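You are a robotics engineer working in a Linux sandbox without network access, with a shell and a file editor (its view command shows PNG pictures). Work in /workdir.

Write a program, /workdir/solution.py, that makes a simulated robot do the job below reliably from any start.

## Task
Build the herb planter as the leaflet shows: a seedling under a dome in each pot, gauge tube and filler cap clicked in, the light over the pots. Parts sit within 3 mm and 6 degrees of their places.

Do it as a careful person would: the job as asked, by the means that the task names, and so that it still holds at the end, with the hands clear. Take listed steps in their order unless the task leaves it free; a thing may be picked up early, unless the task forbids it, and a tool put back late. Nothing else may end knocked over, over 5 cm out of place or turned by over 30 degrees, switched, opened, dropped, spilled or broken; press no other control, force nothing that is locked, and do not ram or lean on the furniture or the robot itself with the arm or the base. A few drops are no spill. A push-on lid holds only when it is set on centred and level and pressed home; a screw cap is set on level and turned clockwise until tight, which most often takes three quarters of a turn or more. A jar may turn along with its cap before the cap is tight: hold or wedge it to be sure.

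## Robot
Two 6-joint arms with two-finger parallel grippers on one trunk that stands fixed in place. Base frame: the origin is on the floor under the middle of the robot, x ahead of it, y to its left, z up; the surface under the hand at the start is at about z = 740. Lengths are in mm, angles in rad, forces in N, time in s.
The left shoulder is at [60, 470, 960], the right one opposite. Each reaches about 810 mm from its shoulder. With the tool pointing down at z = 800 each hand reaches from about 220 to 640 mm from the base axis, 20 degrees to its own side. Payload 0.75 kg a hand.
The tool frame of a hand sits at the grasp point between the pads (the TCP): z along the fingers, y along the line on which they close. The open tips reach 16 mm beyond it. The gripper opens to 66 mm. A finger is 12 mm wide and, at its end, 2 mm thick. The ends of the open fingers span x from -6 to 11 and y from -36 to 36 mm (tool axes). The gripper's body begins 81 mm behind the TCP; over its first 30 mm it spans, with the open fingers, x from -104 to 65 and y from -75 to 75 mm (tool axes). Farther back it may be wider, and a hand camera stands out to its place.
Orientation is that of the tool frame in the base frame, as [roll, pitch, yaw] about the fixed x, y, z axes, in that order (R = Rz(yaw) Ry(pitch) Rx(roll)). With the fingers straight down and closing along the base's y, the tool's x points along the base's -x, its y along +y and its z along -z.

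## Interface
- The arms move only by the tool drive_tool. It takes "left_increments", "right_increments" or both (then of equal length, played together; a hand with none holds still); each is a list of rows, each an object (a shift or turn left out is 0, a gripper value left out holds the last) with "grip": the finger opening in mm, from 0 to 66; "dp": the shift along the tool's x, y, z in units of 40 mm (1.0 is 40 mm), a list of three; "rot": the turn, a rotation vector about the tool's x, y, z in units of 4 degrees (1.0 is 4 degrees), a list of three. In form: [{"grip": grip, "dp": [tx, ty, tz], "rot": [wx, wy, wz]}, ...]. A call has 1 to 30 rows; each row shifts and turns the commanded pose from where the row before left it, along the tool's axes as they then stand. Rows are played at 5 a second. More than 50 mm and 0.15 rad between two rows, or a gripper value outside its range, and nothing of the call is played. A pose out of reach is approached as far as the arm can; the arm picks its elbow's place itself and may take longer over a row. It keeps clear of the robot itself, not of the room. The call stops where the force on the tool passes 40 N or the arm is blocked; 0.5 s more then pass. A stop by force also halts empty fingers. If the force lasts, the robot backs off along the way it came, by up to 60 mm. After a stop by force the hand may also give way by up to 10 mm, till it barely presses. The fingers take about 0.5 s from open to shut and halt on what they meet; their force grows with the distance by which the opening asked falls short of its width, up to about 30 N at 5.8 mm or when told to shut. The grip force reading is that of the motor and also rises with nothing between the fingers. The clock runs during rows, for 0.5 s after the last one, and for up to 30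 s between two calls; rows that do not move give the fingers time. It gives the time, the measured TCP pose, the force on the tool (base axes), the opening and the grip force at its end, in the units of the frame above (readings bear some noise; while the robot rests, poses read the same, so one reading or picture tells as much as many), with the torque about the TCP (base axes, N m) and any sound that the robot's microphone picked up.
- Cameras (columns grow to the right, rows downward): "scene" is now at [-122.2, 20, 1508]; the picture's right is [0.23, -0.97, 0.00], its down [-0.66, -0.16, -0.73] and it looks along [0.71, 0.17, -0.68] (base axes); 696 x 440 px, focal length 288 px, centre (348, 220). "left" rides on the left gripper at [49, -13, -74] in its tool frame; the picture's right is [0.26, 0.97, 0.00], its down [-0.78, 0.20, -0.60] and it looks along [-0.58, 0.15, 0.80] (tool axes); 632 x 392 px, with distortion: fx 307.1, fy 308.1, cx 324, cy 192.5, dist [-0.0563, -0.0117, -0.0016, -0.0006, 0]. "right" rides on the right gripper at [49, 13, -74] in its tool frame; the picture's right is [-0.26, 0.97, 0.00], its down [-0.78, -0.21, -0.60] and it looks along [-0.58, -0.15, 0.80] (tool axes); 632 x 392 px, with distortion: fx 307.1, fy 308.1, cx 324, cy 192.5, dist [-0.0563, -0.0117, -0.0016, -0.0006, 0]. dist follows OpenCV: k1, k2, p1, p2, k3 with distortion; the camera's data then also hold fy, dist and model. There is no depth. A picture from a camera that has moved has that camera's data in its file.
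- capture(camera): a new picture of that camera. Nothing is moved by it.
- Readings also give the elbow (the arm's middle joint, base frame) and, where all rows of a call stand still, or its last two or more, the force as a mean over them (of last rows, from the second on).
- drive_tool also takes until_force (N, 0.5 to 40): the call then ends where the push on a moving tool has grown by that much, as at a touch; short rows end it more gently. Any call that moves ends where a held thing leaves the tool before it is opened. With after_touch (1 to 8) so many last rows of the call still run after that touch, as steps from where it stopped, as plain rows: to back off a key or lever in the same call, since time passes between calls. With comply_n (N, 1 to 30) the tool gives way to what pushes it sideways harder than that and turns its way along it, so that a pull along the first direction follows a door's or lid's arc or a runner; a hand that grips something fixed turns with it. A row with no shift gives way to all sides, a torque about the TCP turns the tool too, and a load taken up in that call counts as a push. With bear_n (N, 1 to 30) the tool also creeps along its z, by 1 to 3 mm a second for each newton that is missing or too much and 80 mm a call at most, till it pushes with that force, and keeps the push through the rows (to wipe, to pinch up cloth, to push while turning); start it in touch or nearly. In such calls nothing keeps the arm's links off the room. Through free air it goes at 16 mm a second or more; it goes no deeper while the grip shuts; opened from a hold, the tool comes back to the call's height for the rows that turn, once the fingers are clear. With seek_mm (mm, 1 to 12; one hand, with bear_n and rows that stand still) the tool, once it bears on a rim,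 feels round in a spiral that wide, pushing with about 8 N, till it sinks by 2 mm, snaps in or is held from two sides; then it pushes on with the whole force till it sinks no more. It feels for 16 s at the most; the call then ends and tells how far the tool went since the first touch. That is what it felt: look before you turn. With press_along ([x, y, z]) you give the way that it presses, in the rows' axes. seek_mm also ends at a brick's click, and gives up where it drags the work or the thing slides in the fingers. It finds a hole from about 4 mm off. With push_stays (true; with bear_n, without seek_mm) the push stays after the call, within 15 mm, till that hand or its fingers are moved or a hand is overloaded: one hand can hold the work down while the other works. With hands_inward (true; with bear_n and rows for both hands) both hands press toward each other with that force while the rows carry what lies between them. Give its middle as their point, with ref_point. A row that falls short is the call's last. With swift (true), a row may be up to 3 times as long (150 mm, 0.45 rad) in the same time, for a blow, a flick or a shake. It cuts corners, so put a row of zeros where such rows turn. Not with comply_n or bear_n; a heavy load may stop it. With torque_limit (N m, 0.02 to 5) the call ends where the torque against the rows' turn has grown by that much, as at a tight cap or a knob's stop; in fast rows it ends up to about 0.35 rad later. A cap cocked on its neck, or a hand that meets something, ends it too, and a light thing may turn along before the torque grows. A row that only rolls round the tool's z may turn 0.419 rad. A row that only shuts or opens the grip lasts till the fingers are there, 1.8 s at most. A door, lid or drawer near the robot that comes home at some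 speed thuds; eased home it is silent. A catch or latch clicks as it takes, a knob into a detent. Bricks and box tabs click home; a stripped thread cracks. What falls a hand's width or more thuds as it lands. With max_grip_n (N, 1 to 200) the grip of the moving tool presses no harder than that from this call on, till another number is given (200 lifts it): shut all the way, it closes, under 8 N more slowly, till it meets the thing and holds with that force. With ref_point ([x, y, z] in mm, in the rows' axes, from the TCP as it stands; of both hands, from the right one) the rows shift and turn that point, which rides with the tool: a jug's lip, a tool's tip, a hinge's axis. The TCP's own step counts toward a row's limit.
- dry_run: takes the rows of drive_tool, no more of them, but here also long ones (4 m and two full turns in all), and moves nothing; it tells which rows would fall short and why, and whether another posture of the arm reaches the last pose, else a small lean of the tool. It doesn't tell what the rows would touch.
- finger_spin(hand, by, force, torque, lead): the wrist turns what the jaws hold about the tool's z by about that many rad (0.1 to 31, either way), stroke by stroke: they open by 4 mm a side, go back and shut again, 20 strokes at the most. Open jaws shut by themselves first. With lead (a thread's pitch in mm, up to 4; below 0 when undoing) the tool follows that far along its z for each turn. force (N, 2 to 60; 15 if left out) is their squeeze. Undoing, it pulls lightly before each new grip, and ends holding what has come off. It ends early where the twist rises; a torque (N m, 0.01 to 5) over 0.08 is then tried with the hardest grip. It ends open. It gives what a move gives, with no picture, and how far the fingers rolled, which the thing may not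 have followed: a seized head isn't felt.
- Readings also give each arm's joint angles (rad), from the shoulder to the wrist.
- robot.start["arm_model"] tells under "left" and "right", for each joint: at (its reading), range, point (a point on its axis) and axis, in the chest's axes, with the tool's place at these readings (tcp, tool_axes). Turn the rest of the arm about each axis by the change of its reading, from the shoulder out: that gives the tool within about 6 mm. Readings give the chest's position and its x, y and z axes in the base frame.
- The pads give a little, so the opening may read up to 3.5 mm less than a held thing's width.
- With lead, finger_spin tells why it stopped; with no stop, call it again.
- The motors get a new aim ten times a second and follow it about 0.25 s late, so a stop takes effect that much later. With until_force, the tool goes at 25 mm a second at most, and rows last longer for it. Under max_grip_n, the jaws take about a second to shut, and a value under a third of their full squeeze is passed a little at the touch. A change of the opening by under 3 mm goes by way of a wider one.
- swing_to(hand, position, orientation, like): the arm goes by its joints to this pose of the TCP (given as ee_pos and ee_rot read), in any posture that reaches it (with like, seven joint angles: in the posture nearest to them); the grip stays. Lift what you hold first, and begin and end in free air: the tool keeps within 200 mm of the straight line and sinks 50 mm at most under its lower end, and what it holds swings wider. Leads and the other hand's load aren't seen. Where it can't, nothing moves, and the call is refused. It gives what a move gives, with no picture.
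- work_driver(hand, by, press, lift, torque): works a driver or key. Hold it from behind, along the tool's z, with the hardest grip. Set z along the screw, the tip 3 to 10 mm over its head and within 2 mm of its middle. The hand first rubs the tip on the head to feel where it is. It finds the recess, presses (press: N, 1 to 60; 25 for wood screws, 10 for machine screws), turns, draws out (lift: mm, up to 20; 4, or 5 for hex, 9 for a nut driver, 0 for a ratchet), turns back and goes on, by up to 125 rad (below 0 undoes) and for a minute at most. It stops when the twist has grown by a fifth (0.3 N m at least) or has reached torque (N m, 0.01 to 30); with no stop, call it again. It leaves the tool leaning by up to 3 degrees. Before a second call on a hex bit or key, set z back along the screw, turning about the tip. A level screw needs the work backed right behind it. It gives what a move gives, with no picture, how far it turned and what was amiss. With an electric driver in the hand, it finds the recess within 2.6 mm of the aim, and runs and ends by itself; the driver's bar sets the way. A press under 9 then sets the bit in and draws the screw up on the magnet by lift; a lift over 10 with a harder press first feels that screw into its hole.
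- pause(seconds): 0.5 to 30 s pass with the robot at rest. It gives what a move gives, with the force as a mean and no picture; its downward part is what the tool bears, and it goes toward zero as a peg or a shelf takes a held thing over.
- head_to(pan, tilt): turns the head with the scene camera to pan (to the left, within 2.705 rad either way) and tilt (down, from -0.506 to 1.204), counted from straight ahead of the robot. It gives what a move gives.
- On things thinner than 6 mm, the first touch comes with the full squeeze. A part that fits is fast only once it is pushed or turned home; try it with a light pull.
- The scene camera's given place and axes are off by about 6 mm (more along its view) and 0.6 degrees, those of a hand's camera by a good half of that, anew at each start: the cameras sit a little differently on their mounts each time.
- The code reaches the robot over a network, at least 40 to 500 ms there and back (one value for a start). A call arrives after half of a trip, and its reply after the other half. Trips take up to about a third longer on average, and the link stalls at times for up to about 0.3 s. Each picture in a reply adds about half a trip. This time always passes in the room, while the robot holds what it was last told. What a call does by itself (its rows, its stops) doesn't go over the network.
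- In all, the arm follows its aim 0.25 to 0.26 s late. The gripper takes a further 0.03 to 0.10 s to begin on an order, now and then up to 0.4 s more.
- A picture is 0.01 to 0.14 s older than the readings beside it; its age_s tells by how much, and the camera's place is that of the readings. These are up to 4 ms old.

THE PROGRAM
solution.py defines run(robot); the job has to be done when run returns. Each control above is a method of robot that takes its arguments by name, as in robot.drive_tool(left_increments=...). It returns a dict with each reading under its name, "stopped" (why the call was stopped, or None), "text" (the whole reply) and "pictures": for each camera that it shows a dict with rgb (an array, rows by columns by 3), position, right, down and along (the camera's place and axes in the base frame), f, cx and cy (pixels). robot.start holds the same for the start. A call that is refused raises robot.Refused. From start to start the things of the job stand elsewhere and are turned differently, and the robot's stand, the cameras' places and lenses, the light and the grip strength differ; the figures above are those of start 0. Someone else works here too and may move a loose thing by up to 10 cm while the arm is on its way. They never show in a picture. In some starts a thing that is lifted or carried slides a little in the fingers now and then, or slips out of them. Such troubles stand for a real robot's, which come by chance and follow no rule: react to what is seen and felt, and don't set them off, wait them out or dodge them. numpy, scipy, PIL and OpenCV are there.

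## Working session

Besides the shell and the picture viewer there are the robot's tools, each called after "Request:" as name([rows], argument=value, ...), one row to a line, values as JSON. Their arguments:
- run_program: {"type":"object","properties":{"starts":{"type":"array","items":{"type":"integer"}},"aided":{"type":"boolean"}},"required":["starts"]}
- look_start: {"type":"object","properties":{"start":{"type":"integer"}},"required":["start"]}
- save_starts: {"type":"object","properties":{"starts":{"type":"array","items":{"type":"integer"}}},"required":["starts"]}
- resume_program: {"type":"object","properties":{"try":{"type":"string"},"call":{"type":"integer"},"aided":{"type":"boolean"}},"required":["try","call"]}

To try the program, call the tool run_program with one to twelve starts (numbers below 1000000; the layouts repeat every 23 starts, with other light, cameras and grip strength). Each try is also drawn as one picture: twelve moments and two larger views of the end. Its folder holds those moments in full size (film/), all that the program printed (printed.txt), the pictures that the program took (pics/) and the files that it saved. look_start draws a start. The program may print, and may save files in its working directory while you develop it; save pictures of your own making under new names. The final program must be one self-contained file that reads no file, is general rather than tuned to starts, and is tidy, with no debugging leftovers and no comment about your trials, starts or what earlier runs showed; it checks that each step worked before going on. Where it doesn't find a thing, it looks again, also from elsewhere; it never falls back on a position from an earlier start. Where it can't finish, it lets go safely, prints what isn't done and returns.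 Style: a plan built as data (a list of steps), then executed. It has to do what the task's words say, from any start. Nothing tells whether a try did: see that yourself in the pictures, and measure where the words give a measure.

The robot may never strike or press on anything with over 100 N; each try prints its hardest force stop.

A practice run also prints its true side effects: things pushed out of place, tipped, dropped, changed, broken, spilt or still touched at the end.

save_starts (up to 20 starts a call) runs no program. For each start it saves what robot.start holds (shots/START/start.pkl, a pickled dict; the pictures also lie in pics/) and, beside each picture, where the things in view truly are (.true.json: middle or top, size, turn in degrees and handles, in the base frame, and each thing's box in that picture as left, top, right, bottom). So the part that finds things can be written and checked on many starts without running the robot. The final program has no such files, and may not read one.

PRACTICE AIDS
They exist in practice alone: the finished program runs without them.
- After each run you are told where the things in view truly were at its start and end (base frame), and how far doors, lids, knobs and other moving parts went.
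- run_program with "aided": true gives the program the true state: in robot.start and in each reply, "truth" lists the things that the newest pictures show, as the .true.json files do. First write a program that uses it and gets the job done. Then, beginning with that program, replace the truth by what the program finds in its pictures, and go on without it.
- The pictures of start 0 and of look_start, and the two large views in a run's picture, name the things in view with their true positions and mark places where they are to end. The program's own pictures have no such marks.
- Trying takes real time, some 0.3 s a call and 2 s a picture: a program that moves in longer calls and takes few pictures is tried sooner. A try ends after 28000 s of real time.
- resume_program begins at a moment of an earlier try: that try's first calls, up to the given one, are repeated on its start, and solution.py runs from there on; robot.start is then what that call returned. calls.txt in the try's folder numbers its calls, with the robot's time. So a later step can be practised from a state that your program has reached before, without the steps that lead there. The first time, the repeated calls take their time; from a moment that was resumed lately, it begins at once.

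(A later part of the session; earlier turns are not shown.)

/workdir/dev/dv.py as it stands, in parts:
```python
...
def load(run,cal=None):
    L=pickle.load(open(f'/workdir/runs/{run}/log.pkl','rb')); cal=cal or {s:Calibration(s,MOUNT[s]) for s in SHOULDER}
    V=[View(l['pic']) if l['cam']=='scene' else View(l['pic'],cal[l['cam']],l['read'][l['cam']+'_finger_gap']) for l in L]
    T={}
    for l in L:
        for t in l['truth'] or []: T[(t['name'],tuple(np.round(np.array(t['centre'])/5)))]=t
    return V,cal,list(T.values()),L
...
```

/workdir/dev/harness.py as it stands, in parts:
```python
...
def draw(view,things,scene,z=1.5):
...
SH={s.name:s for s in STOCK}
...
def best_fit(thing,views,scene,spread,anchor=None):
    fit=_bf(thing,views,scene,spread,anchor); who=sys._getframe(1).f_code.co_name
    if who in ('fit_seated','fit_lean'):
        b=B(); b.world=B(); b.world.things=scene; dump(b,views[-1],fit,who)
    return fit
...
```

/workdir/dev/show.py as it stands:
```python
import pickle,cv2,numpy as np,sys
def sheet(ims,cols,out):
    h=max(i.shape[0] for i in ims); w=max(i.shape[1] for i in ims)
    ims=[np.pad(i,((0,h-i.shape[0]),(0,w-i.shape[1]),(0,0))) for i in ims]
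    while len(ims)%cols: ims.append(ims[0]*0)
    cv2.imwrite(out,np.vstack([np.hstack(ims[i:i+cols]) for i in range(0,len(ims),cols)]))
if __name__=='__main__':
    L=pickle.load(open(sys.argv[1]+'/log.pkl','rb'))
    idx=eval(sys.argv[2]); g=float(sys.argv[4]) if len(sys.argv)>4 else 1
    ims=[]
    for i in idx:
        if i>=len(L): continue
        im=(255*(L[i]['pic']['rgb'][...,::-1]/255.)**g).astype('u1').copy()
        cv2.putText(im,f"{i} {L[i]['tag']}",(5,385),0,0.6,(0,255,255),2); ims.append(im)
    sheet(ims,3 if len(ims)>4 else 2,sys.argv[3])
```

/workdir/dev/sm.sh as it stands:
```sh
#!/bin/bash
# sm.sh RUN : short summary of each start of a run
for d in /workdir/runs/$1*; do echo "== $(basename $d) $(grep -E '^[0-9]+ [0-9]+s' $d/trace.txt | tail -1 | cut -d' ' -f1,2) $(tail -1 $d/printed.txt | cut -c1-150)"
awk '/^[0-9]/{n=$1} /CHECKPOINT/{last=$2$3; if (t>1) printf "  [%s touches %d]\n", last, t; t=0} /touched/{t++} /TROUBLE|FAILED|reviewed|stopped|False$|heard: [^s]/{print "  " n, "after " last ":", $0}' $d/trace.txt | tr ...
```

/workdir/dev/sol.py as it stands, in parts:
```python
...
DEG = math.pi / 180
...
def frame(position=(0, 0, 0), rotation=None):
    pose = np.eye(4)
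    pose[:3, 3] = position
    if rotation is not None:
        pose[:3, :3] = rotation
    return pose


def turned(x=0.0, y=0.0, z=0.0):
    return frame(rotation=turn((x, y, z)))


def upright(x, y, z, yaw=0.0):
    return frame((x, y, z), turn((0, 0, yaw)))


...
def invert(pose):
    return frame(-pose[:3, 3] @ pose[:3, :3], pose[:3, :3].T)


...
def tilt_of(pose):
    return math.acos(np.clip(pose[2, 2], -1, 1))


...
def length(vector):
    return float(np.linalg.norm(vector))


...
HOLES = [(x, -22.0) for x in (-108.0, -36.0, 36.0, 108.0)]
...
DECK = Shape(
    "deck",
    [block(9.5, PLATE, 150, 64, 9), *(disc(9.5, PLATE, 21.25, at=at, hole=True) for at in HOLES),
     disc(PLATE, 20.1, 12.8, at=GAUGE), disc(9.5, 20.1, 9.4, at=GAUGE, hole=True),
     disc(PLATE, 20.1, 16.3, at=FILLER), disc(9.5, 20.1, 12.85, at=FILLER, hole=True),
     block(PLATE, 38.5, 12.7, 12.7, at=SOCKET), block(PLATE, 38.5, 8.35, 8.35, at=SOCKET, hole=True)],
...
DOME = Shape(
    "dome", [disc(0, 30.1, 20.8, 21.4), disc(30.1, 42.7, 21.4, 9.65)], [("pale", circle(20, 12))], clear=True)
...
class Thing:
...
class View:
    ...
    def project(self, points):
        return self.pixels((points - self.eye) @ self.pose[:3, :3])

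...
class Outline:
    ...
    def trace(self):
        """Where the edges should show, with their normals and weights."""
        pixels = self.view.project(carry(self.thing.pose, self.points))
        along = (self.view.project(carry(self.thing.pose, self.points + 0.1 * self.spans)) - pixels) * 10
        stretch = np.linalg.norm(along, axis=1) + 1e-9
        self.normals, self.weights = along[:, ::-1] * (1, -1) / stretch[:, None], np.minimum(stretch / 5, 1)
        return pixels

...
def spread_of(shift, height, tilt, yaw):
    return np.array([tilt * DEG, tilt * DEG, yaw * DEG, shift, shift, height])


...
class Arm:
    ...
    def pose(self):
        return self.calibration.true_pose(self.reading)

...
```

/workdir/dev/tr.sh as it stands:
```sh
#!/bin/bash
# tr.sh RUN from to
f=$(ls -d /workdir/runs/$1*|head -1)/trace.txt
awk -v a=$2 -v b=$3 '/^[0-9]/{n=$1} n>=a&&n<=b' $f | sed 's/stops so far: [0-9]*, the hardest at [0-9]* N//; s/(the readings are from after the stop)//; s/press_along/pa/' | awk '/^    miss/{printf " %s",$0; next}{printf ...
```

```bash
cd /workdir/dev; cat > t75.py <<'E'
from harness import *
import re
rows=[]
for d in sorted(glob.glob('/workdir/runs/03[34]_*')):
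    n=0; part=None
    for l in open(d+'/trace.txt'):
        m=re.match(r'(\d+) ',l)
        if m: n=int(m[1])
        if ' route ' in l: part=l.split()[2]; first=True
        if 'verdict dome' in l and part=='dome' and first:
            first=False
            view,things=pickle.load(open(f'{d}/v{n:04d}.pkl','rb'))
            things=[Thing(SH[a],p) for a,p in things]
            deck=[t for t in things if t.shape is DECK][0]
            k=int(l.split()[2])
            seat=deck.pose@upright(*HOLES[k-1],-29+45)
            dome=min((t for t in things if t.shape is DOME),key=lambda t:length(t.pose[:3,3]-seat[:3,3]))
            res=[]
            for a in [None]+list(range(0,360,45)):
                dome.pose=seat if a is None else seat@turned(z=a*DEG)@frame((2,0,4))@turned(y=-10.5*DEG)
                f=best_fit(dome,[view],things,spread_of(1.0,1.0,0.39 if a is None else 0.39,0.1))
                res.append(f.rating)
            dome.pose=seat
            f=best_fit(dome,[view],things,spread_of(3,3,8,2))
            off=invert(seat)@dome.pose
            print(d[-11:],n,'seat %.2f cocked %.2f diff %.2f'%(res[0],max(res[1:]),max(res[1:])-res[0]),'wide %.2f tilt %.1f'%(f.rating,tilt_of(off)/DEG),off[:3,3],flush=True)
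E
time python t75.py
```

```text
033_start46 590 seat 0.85 cocked 0.56 diff -0.29 wide 0.86 tilt 1.5 [-1.5 -0.6  0.1]
033_start46 646 seat 0.76 cocked 0.64 diff -0.12 wide 0.86 tilt 5.0 [-0.1  1.6  2.4]
033_start46 676 seat 0.80 cocked 0.72 diff -0.08 wide 0.97 tilt 3.5 [ 1.8 -2.7  0.3]
033_start46 706 seat 0.77 cocked 0.73 diff -0.05 wide 0.93 tilt 4.3 [-0.9  1.1  1.5]
033_start48 545 seat 0.91 cocked 0.70 diff -0.20 wide 0.91 tilt 3.6 [-1.  -1.1 -0.6]
033_start48 591 seat 0.84 cocked 0.71 diff -0.12 wide 0.89 tilt 1.7 [-0.2 -0.2  0.9]
033_start48 624 seat 0.83 cocked 0.66 diff -0.17 wide 0.98 tilt 4.1 [1.3 1.5 1.2]
033_start48 659 seat 0.77 cocked 0.65 diff -0.11 wide 0.89 tilt 3.2 [-0.7 -1.3  1.1]
033_start55 507 seat 0.75 cocked 0.64 diff -0.12 wide 0.87 tilt 0.9 [-0.3 -0.1  2.4]
033_start55 537 seat 0.77 cocked 0.62 diff -0.15 wide 0.86 tilt 6.6 [-3.1  0.8  4.2]
033_start55 567 seat 0.62 cocked 0.69 diff 0.07 wide 0.84 tilt 4.3 [-1.2  0.6  1.4]
033_start55 596 seat 0.65 cocked 0.64 diff -0.01 wide 0.82 tilt 2.8 [0.2 1.1 1.7]
033_start60 468 seat 0.64 cocked 0.55 diff -0.09 wide 0.71 tilt 1.6 [-0.6 -0.4  2.2]
033_start60 532 seat 0.67 cocked 0.52 diff -0.14 wide 0.88 tilt 3.6 [-0.8 -1.8  0.9]
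033_start60 565 seat 0.65 cocked 0.68 diff 0.02 wide 0.85 tilt 3.9 [-0.9 -0.2  0.1]
033_start60 595 seat 0.75 cocked 0.60 diff -0.14 wide 0.95 tilt 3.6 [1.9 2.3 1.1]
033_start62 466 seat 1.00 cocked 0.68 diff -0.31 wide 0.99 tilt 0.3 [0. 1. 1.]
033_start62 503 seat 0.85 cocked 0.67 diff -0.18 wide 0.92 tilt 1.9 [ 0.1 -1.6 -1.9]
033_start62 556 seat 0.87 cocked 0.65 diff -0.22 wide 0.94 tilt 2.7 [1.6 1.4 0.9]
033_start62 589 seat 0.73 cocked 0.66 diff -0.07 wide 0.86 tilt 5.4 [-2.3  0.1  0.6]
033_start63 448 seat 0.25 cocked 0.27 diff 0.03 wide 0.38 tilt 11.2 [-0.6  2.2  2.5]
033_start63 474 seat 0.88 cocked 0.64 diff -0.23 wide 0.92 tilt 0.3 [ 0.6 -0.8  2.5]
033_start63 509 seat 0.74 cocked 0.65 diff -0.09 wide 0.95 tilt 3.6 [ 0.1 -1.9 -0. ]
033_start63 545 seat 0.88 cocked 0.67 diff -0.21 wide 0.97 tilt 3.7 [ 2.4 -0.8  0.2]
033_start63 575 seat 0.81 cocked 0.71 diff -0.10 wide 0.90 tilt 4.0 [-0.2 -2.3 -0.1]
033_start64 467 seat 0.91 cocked 0.61 diff -0.30 wide 0.91 tilt 0.9 [ 0.3 -0.6  1.6]
033_start64 499 seat 0.80 cocked 0.71 diff -0.09 wide 0.85 tilt 5.7 [-1.1  0.5  4. ]
033_start64 534 seat 0.81 cocked 0.68 diff -0.13 wide 0.93 tilt 2.2 [0.2 0.9 0.8]
033_start64 561 seat 0.80 cocked 0.74 diff -0.06 wide 0.92 tilt 4.2 [-0.8 -2.1 -0.4]
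033_start67 502 seat 0.82 cocked 0.61 diff -0.20 wide 0.95 tilt 1.9 [-1.2  1.4  2.2]
033_start67 536 seat 0.68 cocked 0.69 diff 0.01 wide 0.89 tilt 4.5 [0.4 0.7 2.3]
033_start67 567 seat 0.79 cocked 0.72 diff -0.08 wide 0.91 tilt 4.0 [1.6 1.  1.3]
033_start67 604 seat 0.87 cocked 0.73 diff -0.14 wide 0.95 tilt 3.0 [0.3 2.3 0.7]
033_start68 467 seat 0.85 cocked 0.65 diff -0.20 wide 0.87 tilt 1.0 [-1.7  0.5  0.9]
033_start68 497 seat 0.69 cocked 0.68 diff -0.02 wide 0.95 tilt 3.9 [ 1.1 -3.1  0.4]
033_start68 539 seat 0.77 cocked 0.67 diff -0.10 wide 0.82 tilt 3.6 [1.4 0.7 2.3]
033_start68 568 seat 0.79 cocked 0.65 diff -0.13 wide 0.95 tilt 4.6 [1.8 1.4 1.3]
034_start69 473 seat 0.89 cocked 0.76 diff -0.14 wide 0.90 tilt 0.5 [-0.  -0.7  1.3]
034_start69 506 seat 0.82 cocked 0.70 diff -0.12 wide 0.95 tilt 3.6 [ 1.5 -1.7 -0.4]
034_start69 537 seat 0.83 cocked 0.73 diff -0.10 wide 0.99 tilt 4.2 [-0.1  0.9  1.1]
034_start69 567 seat 0.89 cocked 0.74 diff -0.16 wide 0.95 tilt 3.8 [ 1.6 -2.3 -0.6]
034_start70 531 seat 0.64 cocked 0.65 diff 0.01 wide 0.90 tilt 0.5 [ 1.1 -0.5  3.5]
034_start70 578 seat 0.68 cocked 0.61 diff -0.06 wide 0.82 tilt 1.5 [-1.3  1.3  2.6]
034_start70 610 seat 0.71 cocked 0.61 diff -0.10 wide 0.89 tilt 3.3 [ 1.1 -2.5  0.4]
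034_start70 649 seat 0.68 cocked 0.65 diff -0.03 wide 0.93 tilt 4.7 [0.6 2.  1.7]
034_start72 495 seat 0.71 cocked 0.69 diff -0.02 wide 0.91 tilt 3.6 [-0.5 -0.9  0.3]
034_start72 547 seat 0.82 cocked 0.60 diff -0.22 wide 0.89 tilt 1.5 [ 0.5 -0.   2. ]
034_start72 577 seat 0.71 cocked 0.70 diff -0.01 wide 0.97 tilt 3.9 [-1.2 -1.1  0.1]
034_start72 607 seat 0.81 cocked 0.72 diff -0.10 wide 0.92 tilt 4.1 [-1.8 -1.2  0.6]
034_start74 417 seat 0.51 cocked 0.66 diff 0.15 wide 0.82 tilt 13.2 [-2.   0.7  2.7]
034_start74 449 seat 0.78 cocked 0.56 diff -0.22 wide 0.89 tilt 4.1 [1.2 1.3 1.3]
034_start74 482 seat 0.68 cocked 0.65 diff -0.03 wide 0.90 tilt 3.6 [-1.1 -2.7 -0.3]
034_start77 475 seat 0.89 cocked 0.69 diff -0.20 wide 0.91 tilt 0.4 [-0.5 -0.2  2.2]
034_start77 509 seat 0.84 cocked 0.65 diff -0.20 wide 0.93 tilt 2.6 [ 1.3 -1.6  1.1]
034_start77 543 seat 0.88 cocked 0.69 diff -0.18 wide 0.97 tilt 3.7 [ 1.  -1.1  0.1]
034_start77 572 seat 0.79 cocked 0.70 diff -0.09 wide 0.95 tilt 4.1 [-0.2 -2.4  0.9]
034_start78 498 seat 0.75 cocked 0.62 diff -0.14 wide 0.84 tilt 2.6 [ 2.1 -0.8  1.1]
034_start78 528 seat 0.71 cocked 0.63 diff -0.08 wide 0.78 tilt 1.0 [ 0.5 -1.6  2.3]
034_start78 557 seat 0.69 cocked 0.65 diff -0.05 wide 0.90 tilt 3.5 [ 1.4 -2.3  0.2]
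034_start78 587 seat 0.75 cocked 0.67 diff -0.08 wide 0.90 tilt 3.1 [ 0.4 -1.  -0.6]
034_start80 485 seat 0.85 cocked 0.72 diff -0.14 wide 0.98 tilt 1.8 [-0.9 -0.5  1.5]
034_start80 519 seat 0.75 cocked 0.64 diff -0.11 wide 0.91 tilt 2.8 [ 1.2 -2.1  0.8]
034_start80 548 seat 0.75 cocked 0.63 diff -0.12 wide 0.89 tilt 4.0 [1.  1.9 1.9]
034_start80 579 seat 0.93 cocked 0.70 diff -0.23 wide 0.93 tilt 1.0 [0.6 0.2 0.9]
real	0m29.297s
user	0m28.740s
sys	0m0.272s
```

```bash
cd /workdir/dev; cat > t76.py <<'E'
from harness import *
from show import sheet
ims=[]
for r,n,k in (('034_start69',537,None),('034_start69',567,None),('034_start69',473,None),('034_start72',577,None)):
    d=glob.glob(f'/workdir/runs/{r}*')[0]
    view,things=pickle.load(open(f'{d}/v{n:04d}.pkl','rb'))
    things=[Thing(SH[a],p) for a,p in things]
    deck=[t for t in things if t.shape is DECK][0]
    tip=view.eye+view.pose[:3,:3]@np.array([0,-0.27,0.96])*170
    dome=min((t for t in things if t.shape is DOME),key=lambda t:length(t.middle-tip))
    seat=min((deck.pose@upright(*h,16) for h in HOLES),key=lambda s:length(s[:3,3]-dome.pose[:3,3]))
    dome.pose=seat
    z=5; u,v=(view.project(dome.middle)*z).astype(int)
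    a=draw(view,[dome],things,z); b=draw(view,[],things,z)
    for im in (b,a):
        im=cv2.copyMakeBorder(im,400,400,400,400,0); ims.append(im[v+400-250:v+400+250,u+400-240:u+400+240])
sheet(ims,4,'/tmp/v.png')
E
python t76.py
```

```text
(no output)
```

View /tmp/v.png

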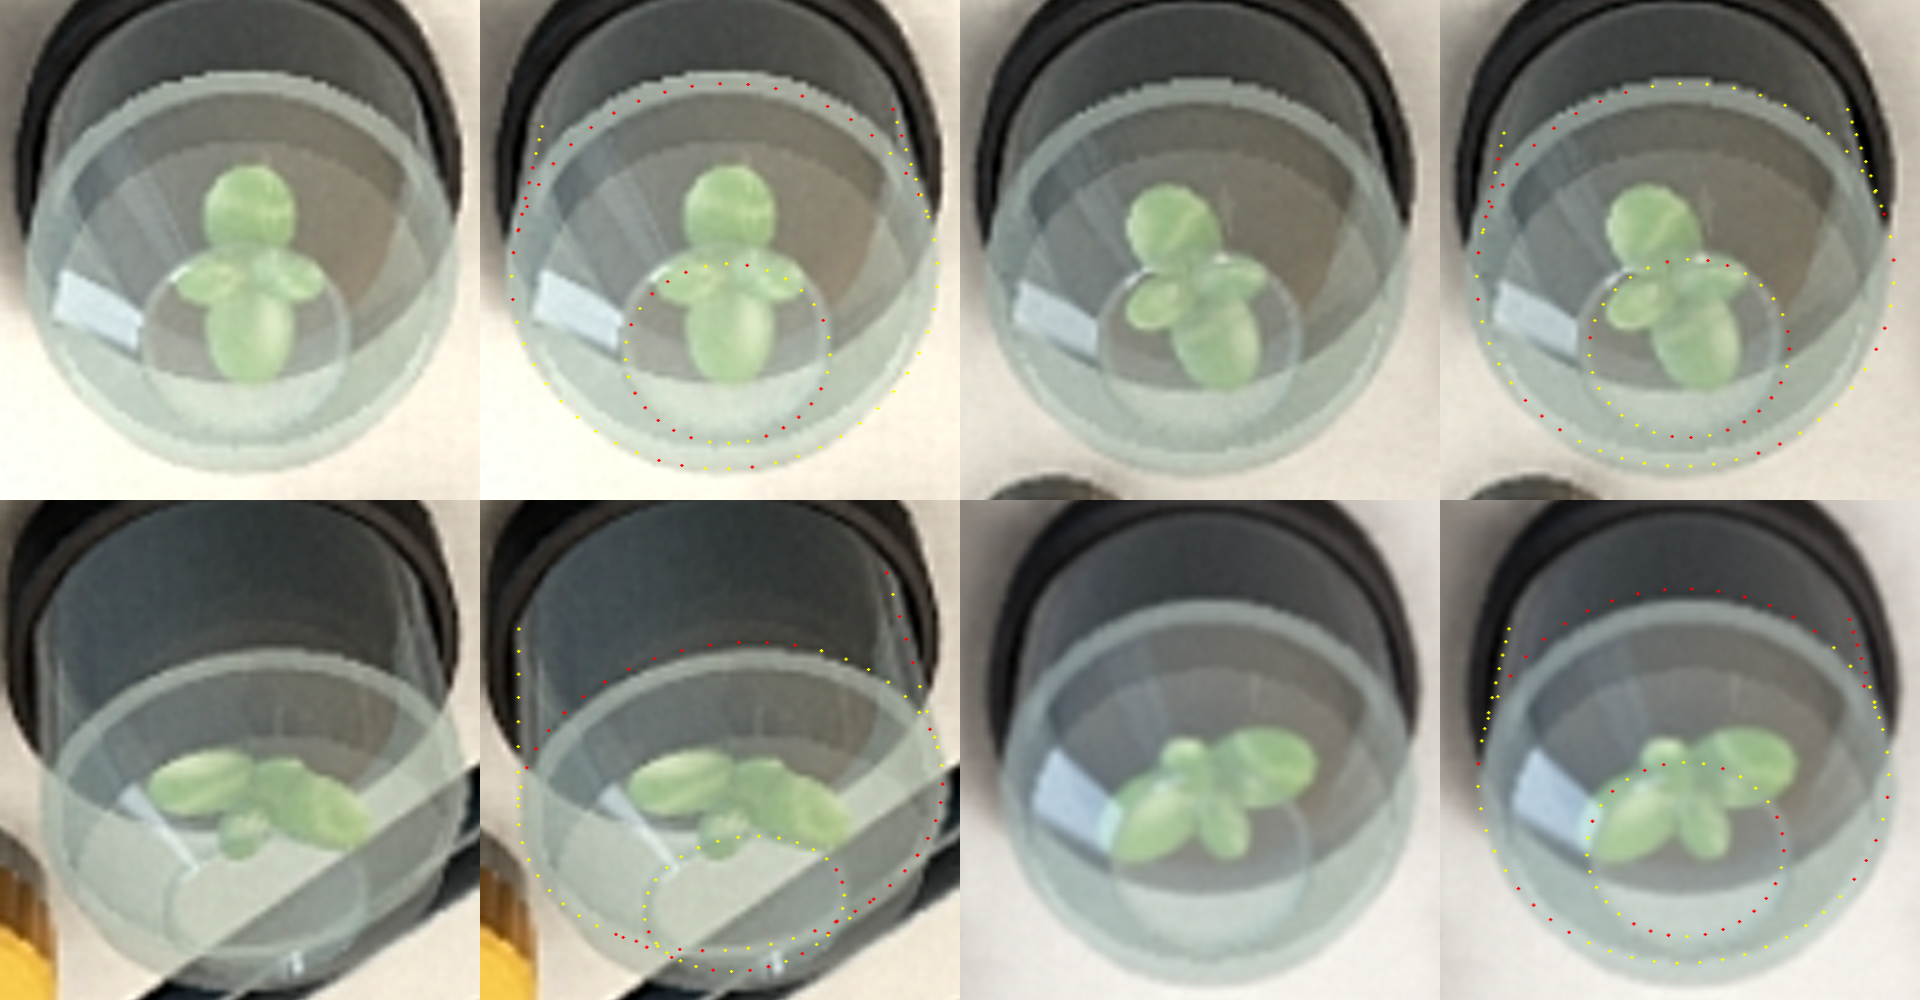

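```bash
cd /workdir/dev; ./sm.sh 034_start70; ./sm.sh 034_start72; ./sm.sh 034_start79 | head -8; ./tr.sh 034_start70 42 100 230 | grep -v capture
```

```text
== 034_start70 739 1556s undone [] cpu 212
 89 after survey42: TROUBLE the trough has moved
 93 after survey42: TROUBLE the trough has moved
 175 after float167: TROUBLE something is in the way of the right hand
 185 after float167: TROUBLE something is in the way of the right hand
 465 after seedling3: TROUBLE the seedling is not where it was
 473 after seedling3: reviewed; lost [] missing [] not upright []
 495 after seedling3: 495 1045s r 7 [303.1 -64.4 842.3] F [-5.6 -5. 2.5] gap 30.4 33.1 heard: pop
 [dome2 touches 2]
 [dome4 touches 2]
 [post690 touches 2]
== 034_start72 715 1505s undone [] cpu 197
 80 after survey42: TROUBLE the trough has moved
 101 after survey42: TROUBLE the trough has moved
 [dome1 touches 2]
 623 after dome2: 623 1283s l 21 [583.6 207.4 969.8] F [ 3.4 -1. 2. ] gap 0.0 16.4 stopped in row 10 (left hand): the held thing left the tool; the commanded pose is now the measured one
 623 after dome2: TROUBLE the post slipped out
 630 after dome2: reviewed; lost [] missing [] not upright [('post', [596.0, 362.0, 751.0], 90)]
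 630 after dome2: TROUBLE no grasp takes the post to its seat
 638 after dome2: reviewed; lost [] missing [] not upright [('post', [595.0, 362.0, 752.0], 90)]
 638 after dome2: TROUBLE no grasp takes the post to its seat
 646 after dome2: reviewed; lost [] missing [] not upright [('post', [596.0, 362.0, 752.0], 90)]
 [post676 touches 2]
== 034_start79 718 1615s undone ['seedling 2', 'seedling 3', 'dome 1', 'dome 2', 'dome 3', 'dome 4', 'post', 'lamp'] cpu 161
 86 after survey42: TROUBLE the trough has moved
 91 after survey42: TROUBLE the trough has moved
 373 after pot4: verdict seedling 1 rating 0.19 False
 380 after pot4: verdict seedling 1 rating 0.46 False
 380 after pot4: TROUBLE the seedling 1 is not in its seat
 386 after pot4: verdict seedling 1 rating 0.46 False
 386 after pot4: verdict seedling 2 rating 0.43 False

42 79s l 13 [ 171.3 560.1 1016.5] F [2.5 2.4 1.3] gap 66.0 0.1 
 CHECKPOINT survey 42
 route 0.0 pot False left tilt 0 q [0.88, 0.69, 1.43, -0.0, 1.03, -0.4] [-0.02, 0.21, 2.29, -0.0, 0.64, -0.02]
43 114s l 21 [363.9 114.2 872.8] F [-0.8 0.7 2.1] gap 66.0 0.0 
 refit pot step [0. 0. 0.] [-0.4 0.6 0. ] doubt [0.1 0.1 0. ] [0.2 0.2 0.5] rating 0.87 seen 230 vs truth 
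45 116s l 6 [374.6 97.5 830.5] F [-1.3 0.4 2.3] gap 66.0 0.1 
46 118s l 6 [374.3 99.2 821.6] F [-2.1 2.1 1.1] gap 66.0 0.1 miss [ 1.2 0.1 -0.4] [ 0. 0.1 -0. ]
 refit pot step [0. 0. 0.] [0.5 0. 0. ] doubt [0.1 0.1 0. ] [0.1 0.2 0.3] rating 0.94 seen 244 vs truth 
48 120s l 6 [374. 98.7 816.2] F [ 0.5 -0.2 2.5] gap 66.0 0.0 miss [ 0.5 -0.3 1.2] [-0.2 -0.2 -0.2]
49 122s l 5 [372.3 99.7 807.3] F [-0.8 1.3 1.8] gap 66.0 0.1 
 lowered [-1.2 0.8 -0.1]
50 123s l 5 [372.1 99.4 797.3] F [-1.3 3.4 3.4] gap 66.0 0.1 
 lowered [-1.4 0.6 -1.3]
51 125s l 7 [375.7 98. 798.9] F [ 0.9 -1.6 2.6] gap 66.0 0.0 miss [ 2.3 -0.8 0.3] [-0. -0.4 -0.1]
52 127s l 7 [372.3 98.9 798. ] F [-2.6 2.2 0.1] gap 66.0 0.0 miss [-1.4 0.2 -0.6] [0.1 0.1 0. ]
53 129s l 3 [372.1 99. 797.9] F [-0.9 1.5 2.9] gap 48.9 33.0 
54 131s l 9 [372.3 100.3 820.4] F [ 0.1 -0.8 -3.8] gap 48.9 32.8 
55 136s l 24 [352. 476.2 822.4] F [ 1.2 -1. 2.8] gap 48.9 32.7 
 load pot step [ 1.2 0. -0. ] [ 1.2 -0.1 -0.8] doubt [0.4 0.3 1. ] [0.1 0.1 0.3] rating 0.82 seen 228 vs truth 
57 139s l 7 [352.3 481. 816.3] F [-0.1 0.7 2.2] gap 48.9 32.8 miss [0.7 0.5 0.1] [-0.1 -0.1 0.1]
58 141s l 5 [351.9 479.3 806.5] F [0.6 0.4 2.9] gap 48.9 33.1 
 lowered [ 0.1 -0.8 0.3]
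59 143s l 9 {'bear_n': 3.0, 'pa': [-0.07, -0.13, 0.99]} [352.3 479.2 802.5] F [1.7 0.4 6.4] gap 48.9 33.0 
60 145s l 5 [349.3 479.1 802.6] F [ 3.7 0.7 -3.1] gap 48.9 32.4 
61 146s l 3 [349. 479. 802.7] F [ 3.5 0. -3.3] gap 57.9 0.1 
62 148s l 8 [348. 479.7 830.2] F [ 1.2 -0.1 -4.8] gap 57.9 0.1 
63 149s l 0 {'position': [348.0, 479.7, 845.2], 'orientation': [3.08, -0.07, 3.0]} [341.9 479.9 837.1] F [ 0. -0.2 -4.5] gap 57.9 0.1 
 route 0.0 seedling False right tilt 0 q [0.87, 0.76, 1.27, 0.0, 1.11, 0.35] [0.45, 0.56, 1.65, 0.0, 0.93, 0.45]
64 157s l 11 [ 153.5 559.7 1013.2] F [ 1.3 1.2 -2.5] gap 57.9 0.0 
65 162s r 21 [371. -76.4 881.5] F [ 0.2 -0.2 3.4] gap 66.0 0.0 
 refit seedling step [0. 0. 0.] [0.5 0.7 0. ] doubt [0.1 0.1 0. ] [0.3 0.2 0.7] rating 1.04 seen 62 vs truth 
67 164s r 6 [391. -68.7 849.4] F [-0.1 -0.4 1.8] gap 46.9 0.0 
68 166s r 6 [392. -70.2 840.2] F [-0.8 -1. 2.3] gap 46.9 0.0 miss [ 1.9 -1.1 -0.8] [-0.1 -0.3 0.3]
 refit seedling step [0. 0. 0.] [-0.2 0. 0. ] doubt [0.1 0.1 0. ] [0.2 0.1 0.4] rating 0.88 seen 77 vs truth 
70 168s r 6 [389.4 -68.8 834.3] F [-0.2 -1.1 3. ] gap 46.9 0.0 miss [-0.4 0.2 0.4] [ 0.1 0. -0.2]
71 169s r 5 [389.8 -68.3 824.4] F [-0.2 -0.4 1.1] gap 46.9 0.2 
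 lowered [0.1 0.7 0.9]
72 171s r 5 [389.6 -67.9 812.9] F [1.3 0. 2.2] gap 46.9 0.0 
 lowered [-0. 1. 0.2]
73 172s r 5 [387.3 -70.6 800.1] F [-2. -3.8 2.2] gap 46.9 0.1 
 lowered [-2.3 -1.7 -1.8]
74 174s r 7 [392.1 -69.2 800.8] F [0.3 0.8 1.9] gap 46.9 0.0 miss [ 2.5 -0.4 -1.1] [ 0. -0.3 0.2]
75 176s r 7 [390.2 -68.3 802.9] F [0.8 0.1 2.9] gap 46.9 0.0 miss [0.4 0.6 1.2] [ 0.3 0. -0. ]
76 178s r 3 [390.3 -68.3 802.7] F [-0.8 -2.1 4.5] gap 30.4 32.8 
77 180s r 9 [389.2 -69.7 822.8] F [ 1.1 0.9 -4.6] gap 30.4 33.0 
78 184s r 17 [ 463.9 -267.6 830. ] F [0.8 0.7 2.4] gap 30.4 33.3 
 load seedling step [-0.1 -1.2 0. ] [ 0.9 0.1 -1.6] doubt [0.3 0.4 1. ] [0.4 0.2 0.4] rating 0.81 seen 54 vs truth 
80 187s r 7 [ 463.6 -270.3 819.8] F [ 0.8 -0.2 2. ] gap 30.4 33.3 miss [ 0.8 -0.5 -0.2] [ 0.3 -0.2 0.3]
81 188s r 5 [ 462.2 -270.6 810.3] F [-0.5 -0.3 2. ] gap 30.4 33.1 
 lowered [-1.2 -1.1 0.3]
82 191s r 9 {'bear_n': 3.0, 'pa': [-0.02, 0.05, 1.0]} [ 463.1 -269.3 805.6] F [-0.4 0. 6.4] gap 30.4 33.0 
83 192s r 5 [ 461.8 -270.1 805.8] F [ 0.1 -0.1 -0.1] gap 30.4 33.5 
84 194s r 3 [ 461.7 -270.2 805.7] F [ 2.3 1.8 -0.3] gap 42.4 0.0 
85 196s r 10 [ 461.4 -270.9 843.9] F [ 0.7 0.4 -4.3] gap 42.4 0.1 
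86 197s r 0 {'position': [461.4, -270.9, 858.9], 'orientation': [-3.1, -0.04, -3.12]} [ 456.2 -273.3 846.2] F [-1.9 -0.5 -0.9] gap 42.4 0.1 
 route 0.2 trough False left tilt 8 q [0.78, 0.89, 1.06, 0.1, 1.08, -0.72] [1.04, 0.59, 1.65, 0.1, 0.78, -0.59]
87 204s r 17 [ 163.9 -559.2 1019.2] F [ 2.5 -1.5 1. ] gap 42.4 0.2 
88 209s l 22 [443.4 83.7 858.7] F [0. 0.2 2.6] gap 57.9 0.0 
 refit trough step [0. 0. 0.] [0. 0. 0.] doubt [0.1 0.1 0.4] [0.9 1.4 0.8] rating 0.26 seen 216 vs truth 
 refit trough step [0. 0. 8.7] [-50.5 28.6 0. ] doubt [0.1 0.1 0.1] [0.2 0.4 0.3] rating 0.92 seen 194 vs truth 
 TROUBLE the trough has moved
90 212s l 10 [444. 84. 888.5] F [ 1.4 -1. -3.8] gap 57.9 0.0 
91 213s l 0 {'position': [444.0, 84.0, 903.5], 'orientation': [3.13, -0.02, 1.58]} [441.7 86.5 893.8] F [-5.4 5.7 -1.7] gap 57.9 0.1 
 route 0.0 trough False left tilt 0 q [0.86, 0.8, 1.24, -0.0, 1.11, -0.45] [1.07, 0.65, 1.52, -0.0, 0.97, -0.5]
92 218s l 7 [392.2 102. 854.5] F [ 1.7 -3. 1.3] gap 57.9 0.0 
 refit trough step [0. 0. 0.4] [-15.8 9.8 0. ] doubt [0.1 0.1 0.1] [0.3 0.5 0.3] rating 1.00 seen 221 vs truth 
 TROUBLE the trough has moved
94 221s l 10 [393.1 102.6 890. ] F [ 1.3 -1.5 -3.1] gap 57.9 0.0 
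95 222s l 0 {'position': [393.1, 102.6, 905.0], 'orientation': [3.11, -0.01, 1.72]} [390.2 105.4 894.1] F [-3.2 3.8 -1.5] gap 57.9 0.1 
 route 0.0 trough False left tilt 0 q [0.87, 0.74, 1.35, -0.0, 1.05, -0.44] [1.07, 0.65, 1.52, -0.0, 0.97, -0.5]
96 226s l 6 [376.2 112.9 854. ] F [ 1.8 -3.1 0.1] gap 57.9 0.1 
 refit trough step [ 0. 0. -0.3] [ 0.9 -0.5 0. ] doubt [0.1 0.1 0.1] [0.3 0.6 0.3] rating 0.98 seen 220 vs truth 
98 228s l 6 [386.2 95.7 826.3] F [-6.1 5.8 0.6] gap 17.8 0.1 
99 230s l 7 [390.6 92.2 831.1] F [-2.3 1.8 1.4] gap 17.8 0.0 miss [2. 0.2 2.1] [ 0.1 -0.4 0.1]
 refit trough step [ 0. 0. -0.1] [0.3 0.2 0. ] doubt [0.1 0.1 0.1] [0.3 0.9 0.2] rating 1.01 seen 147 vs truth 
```

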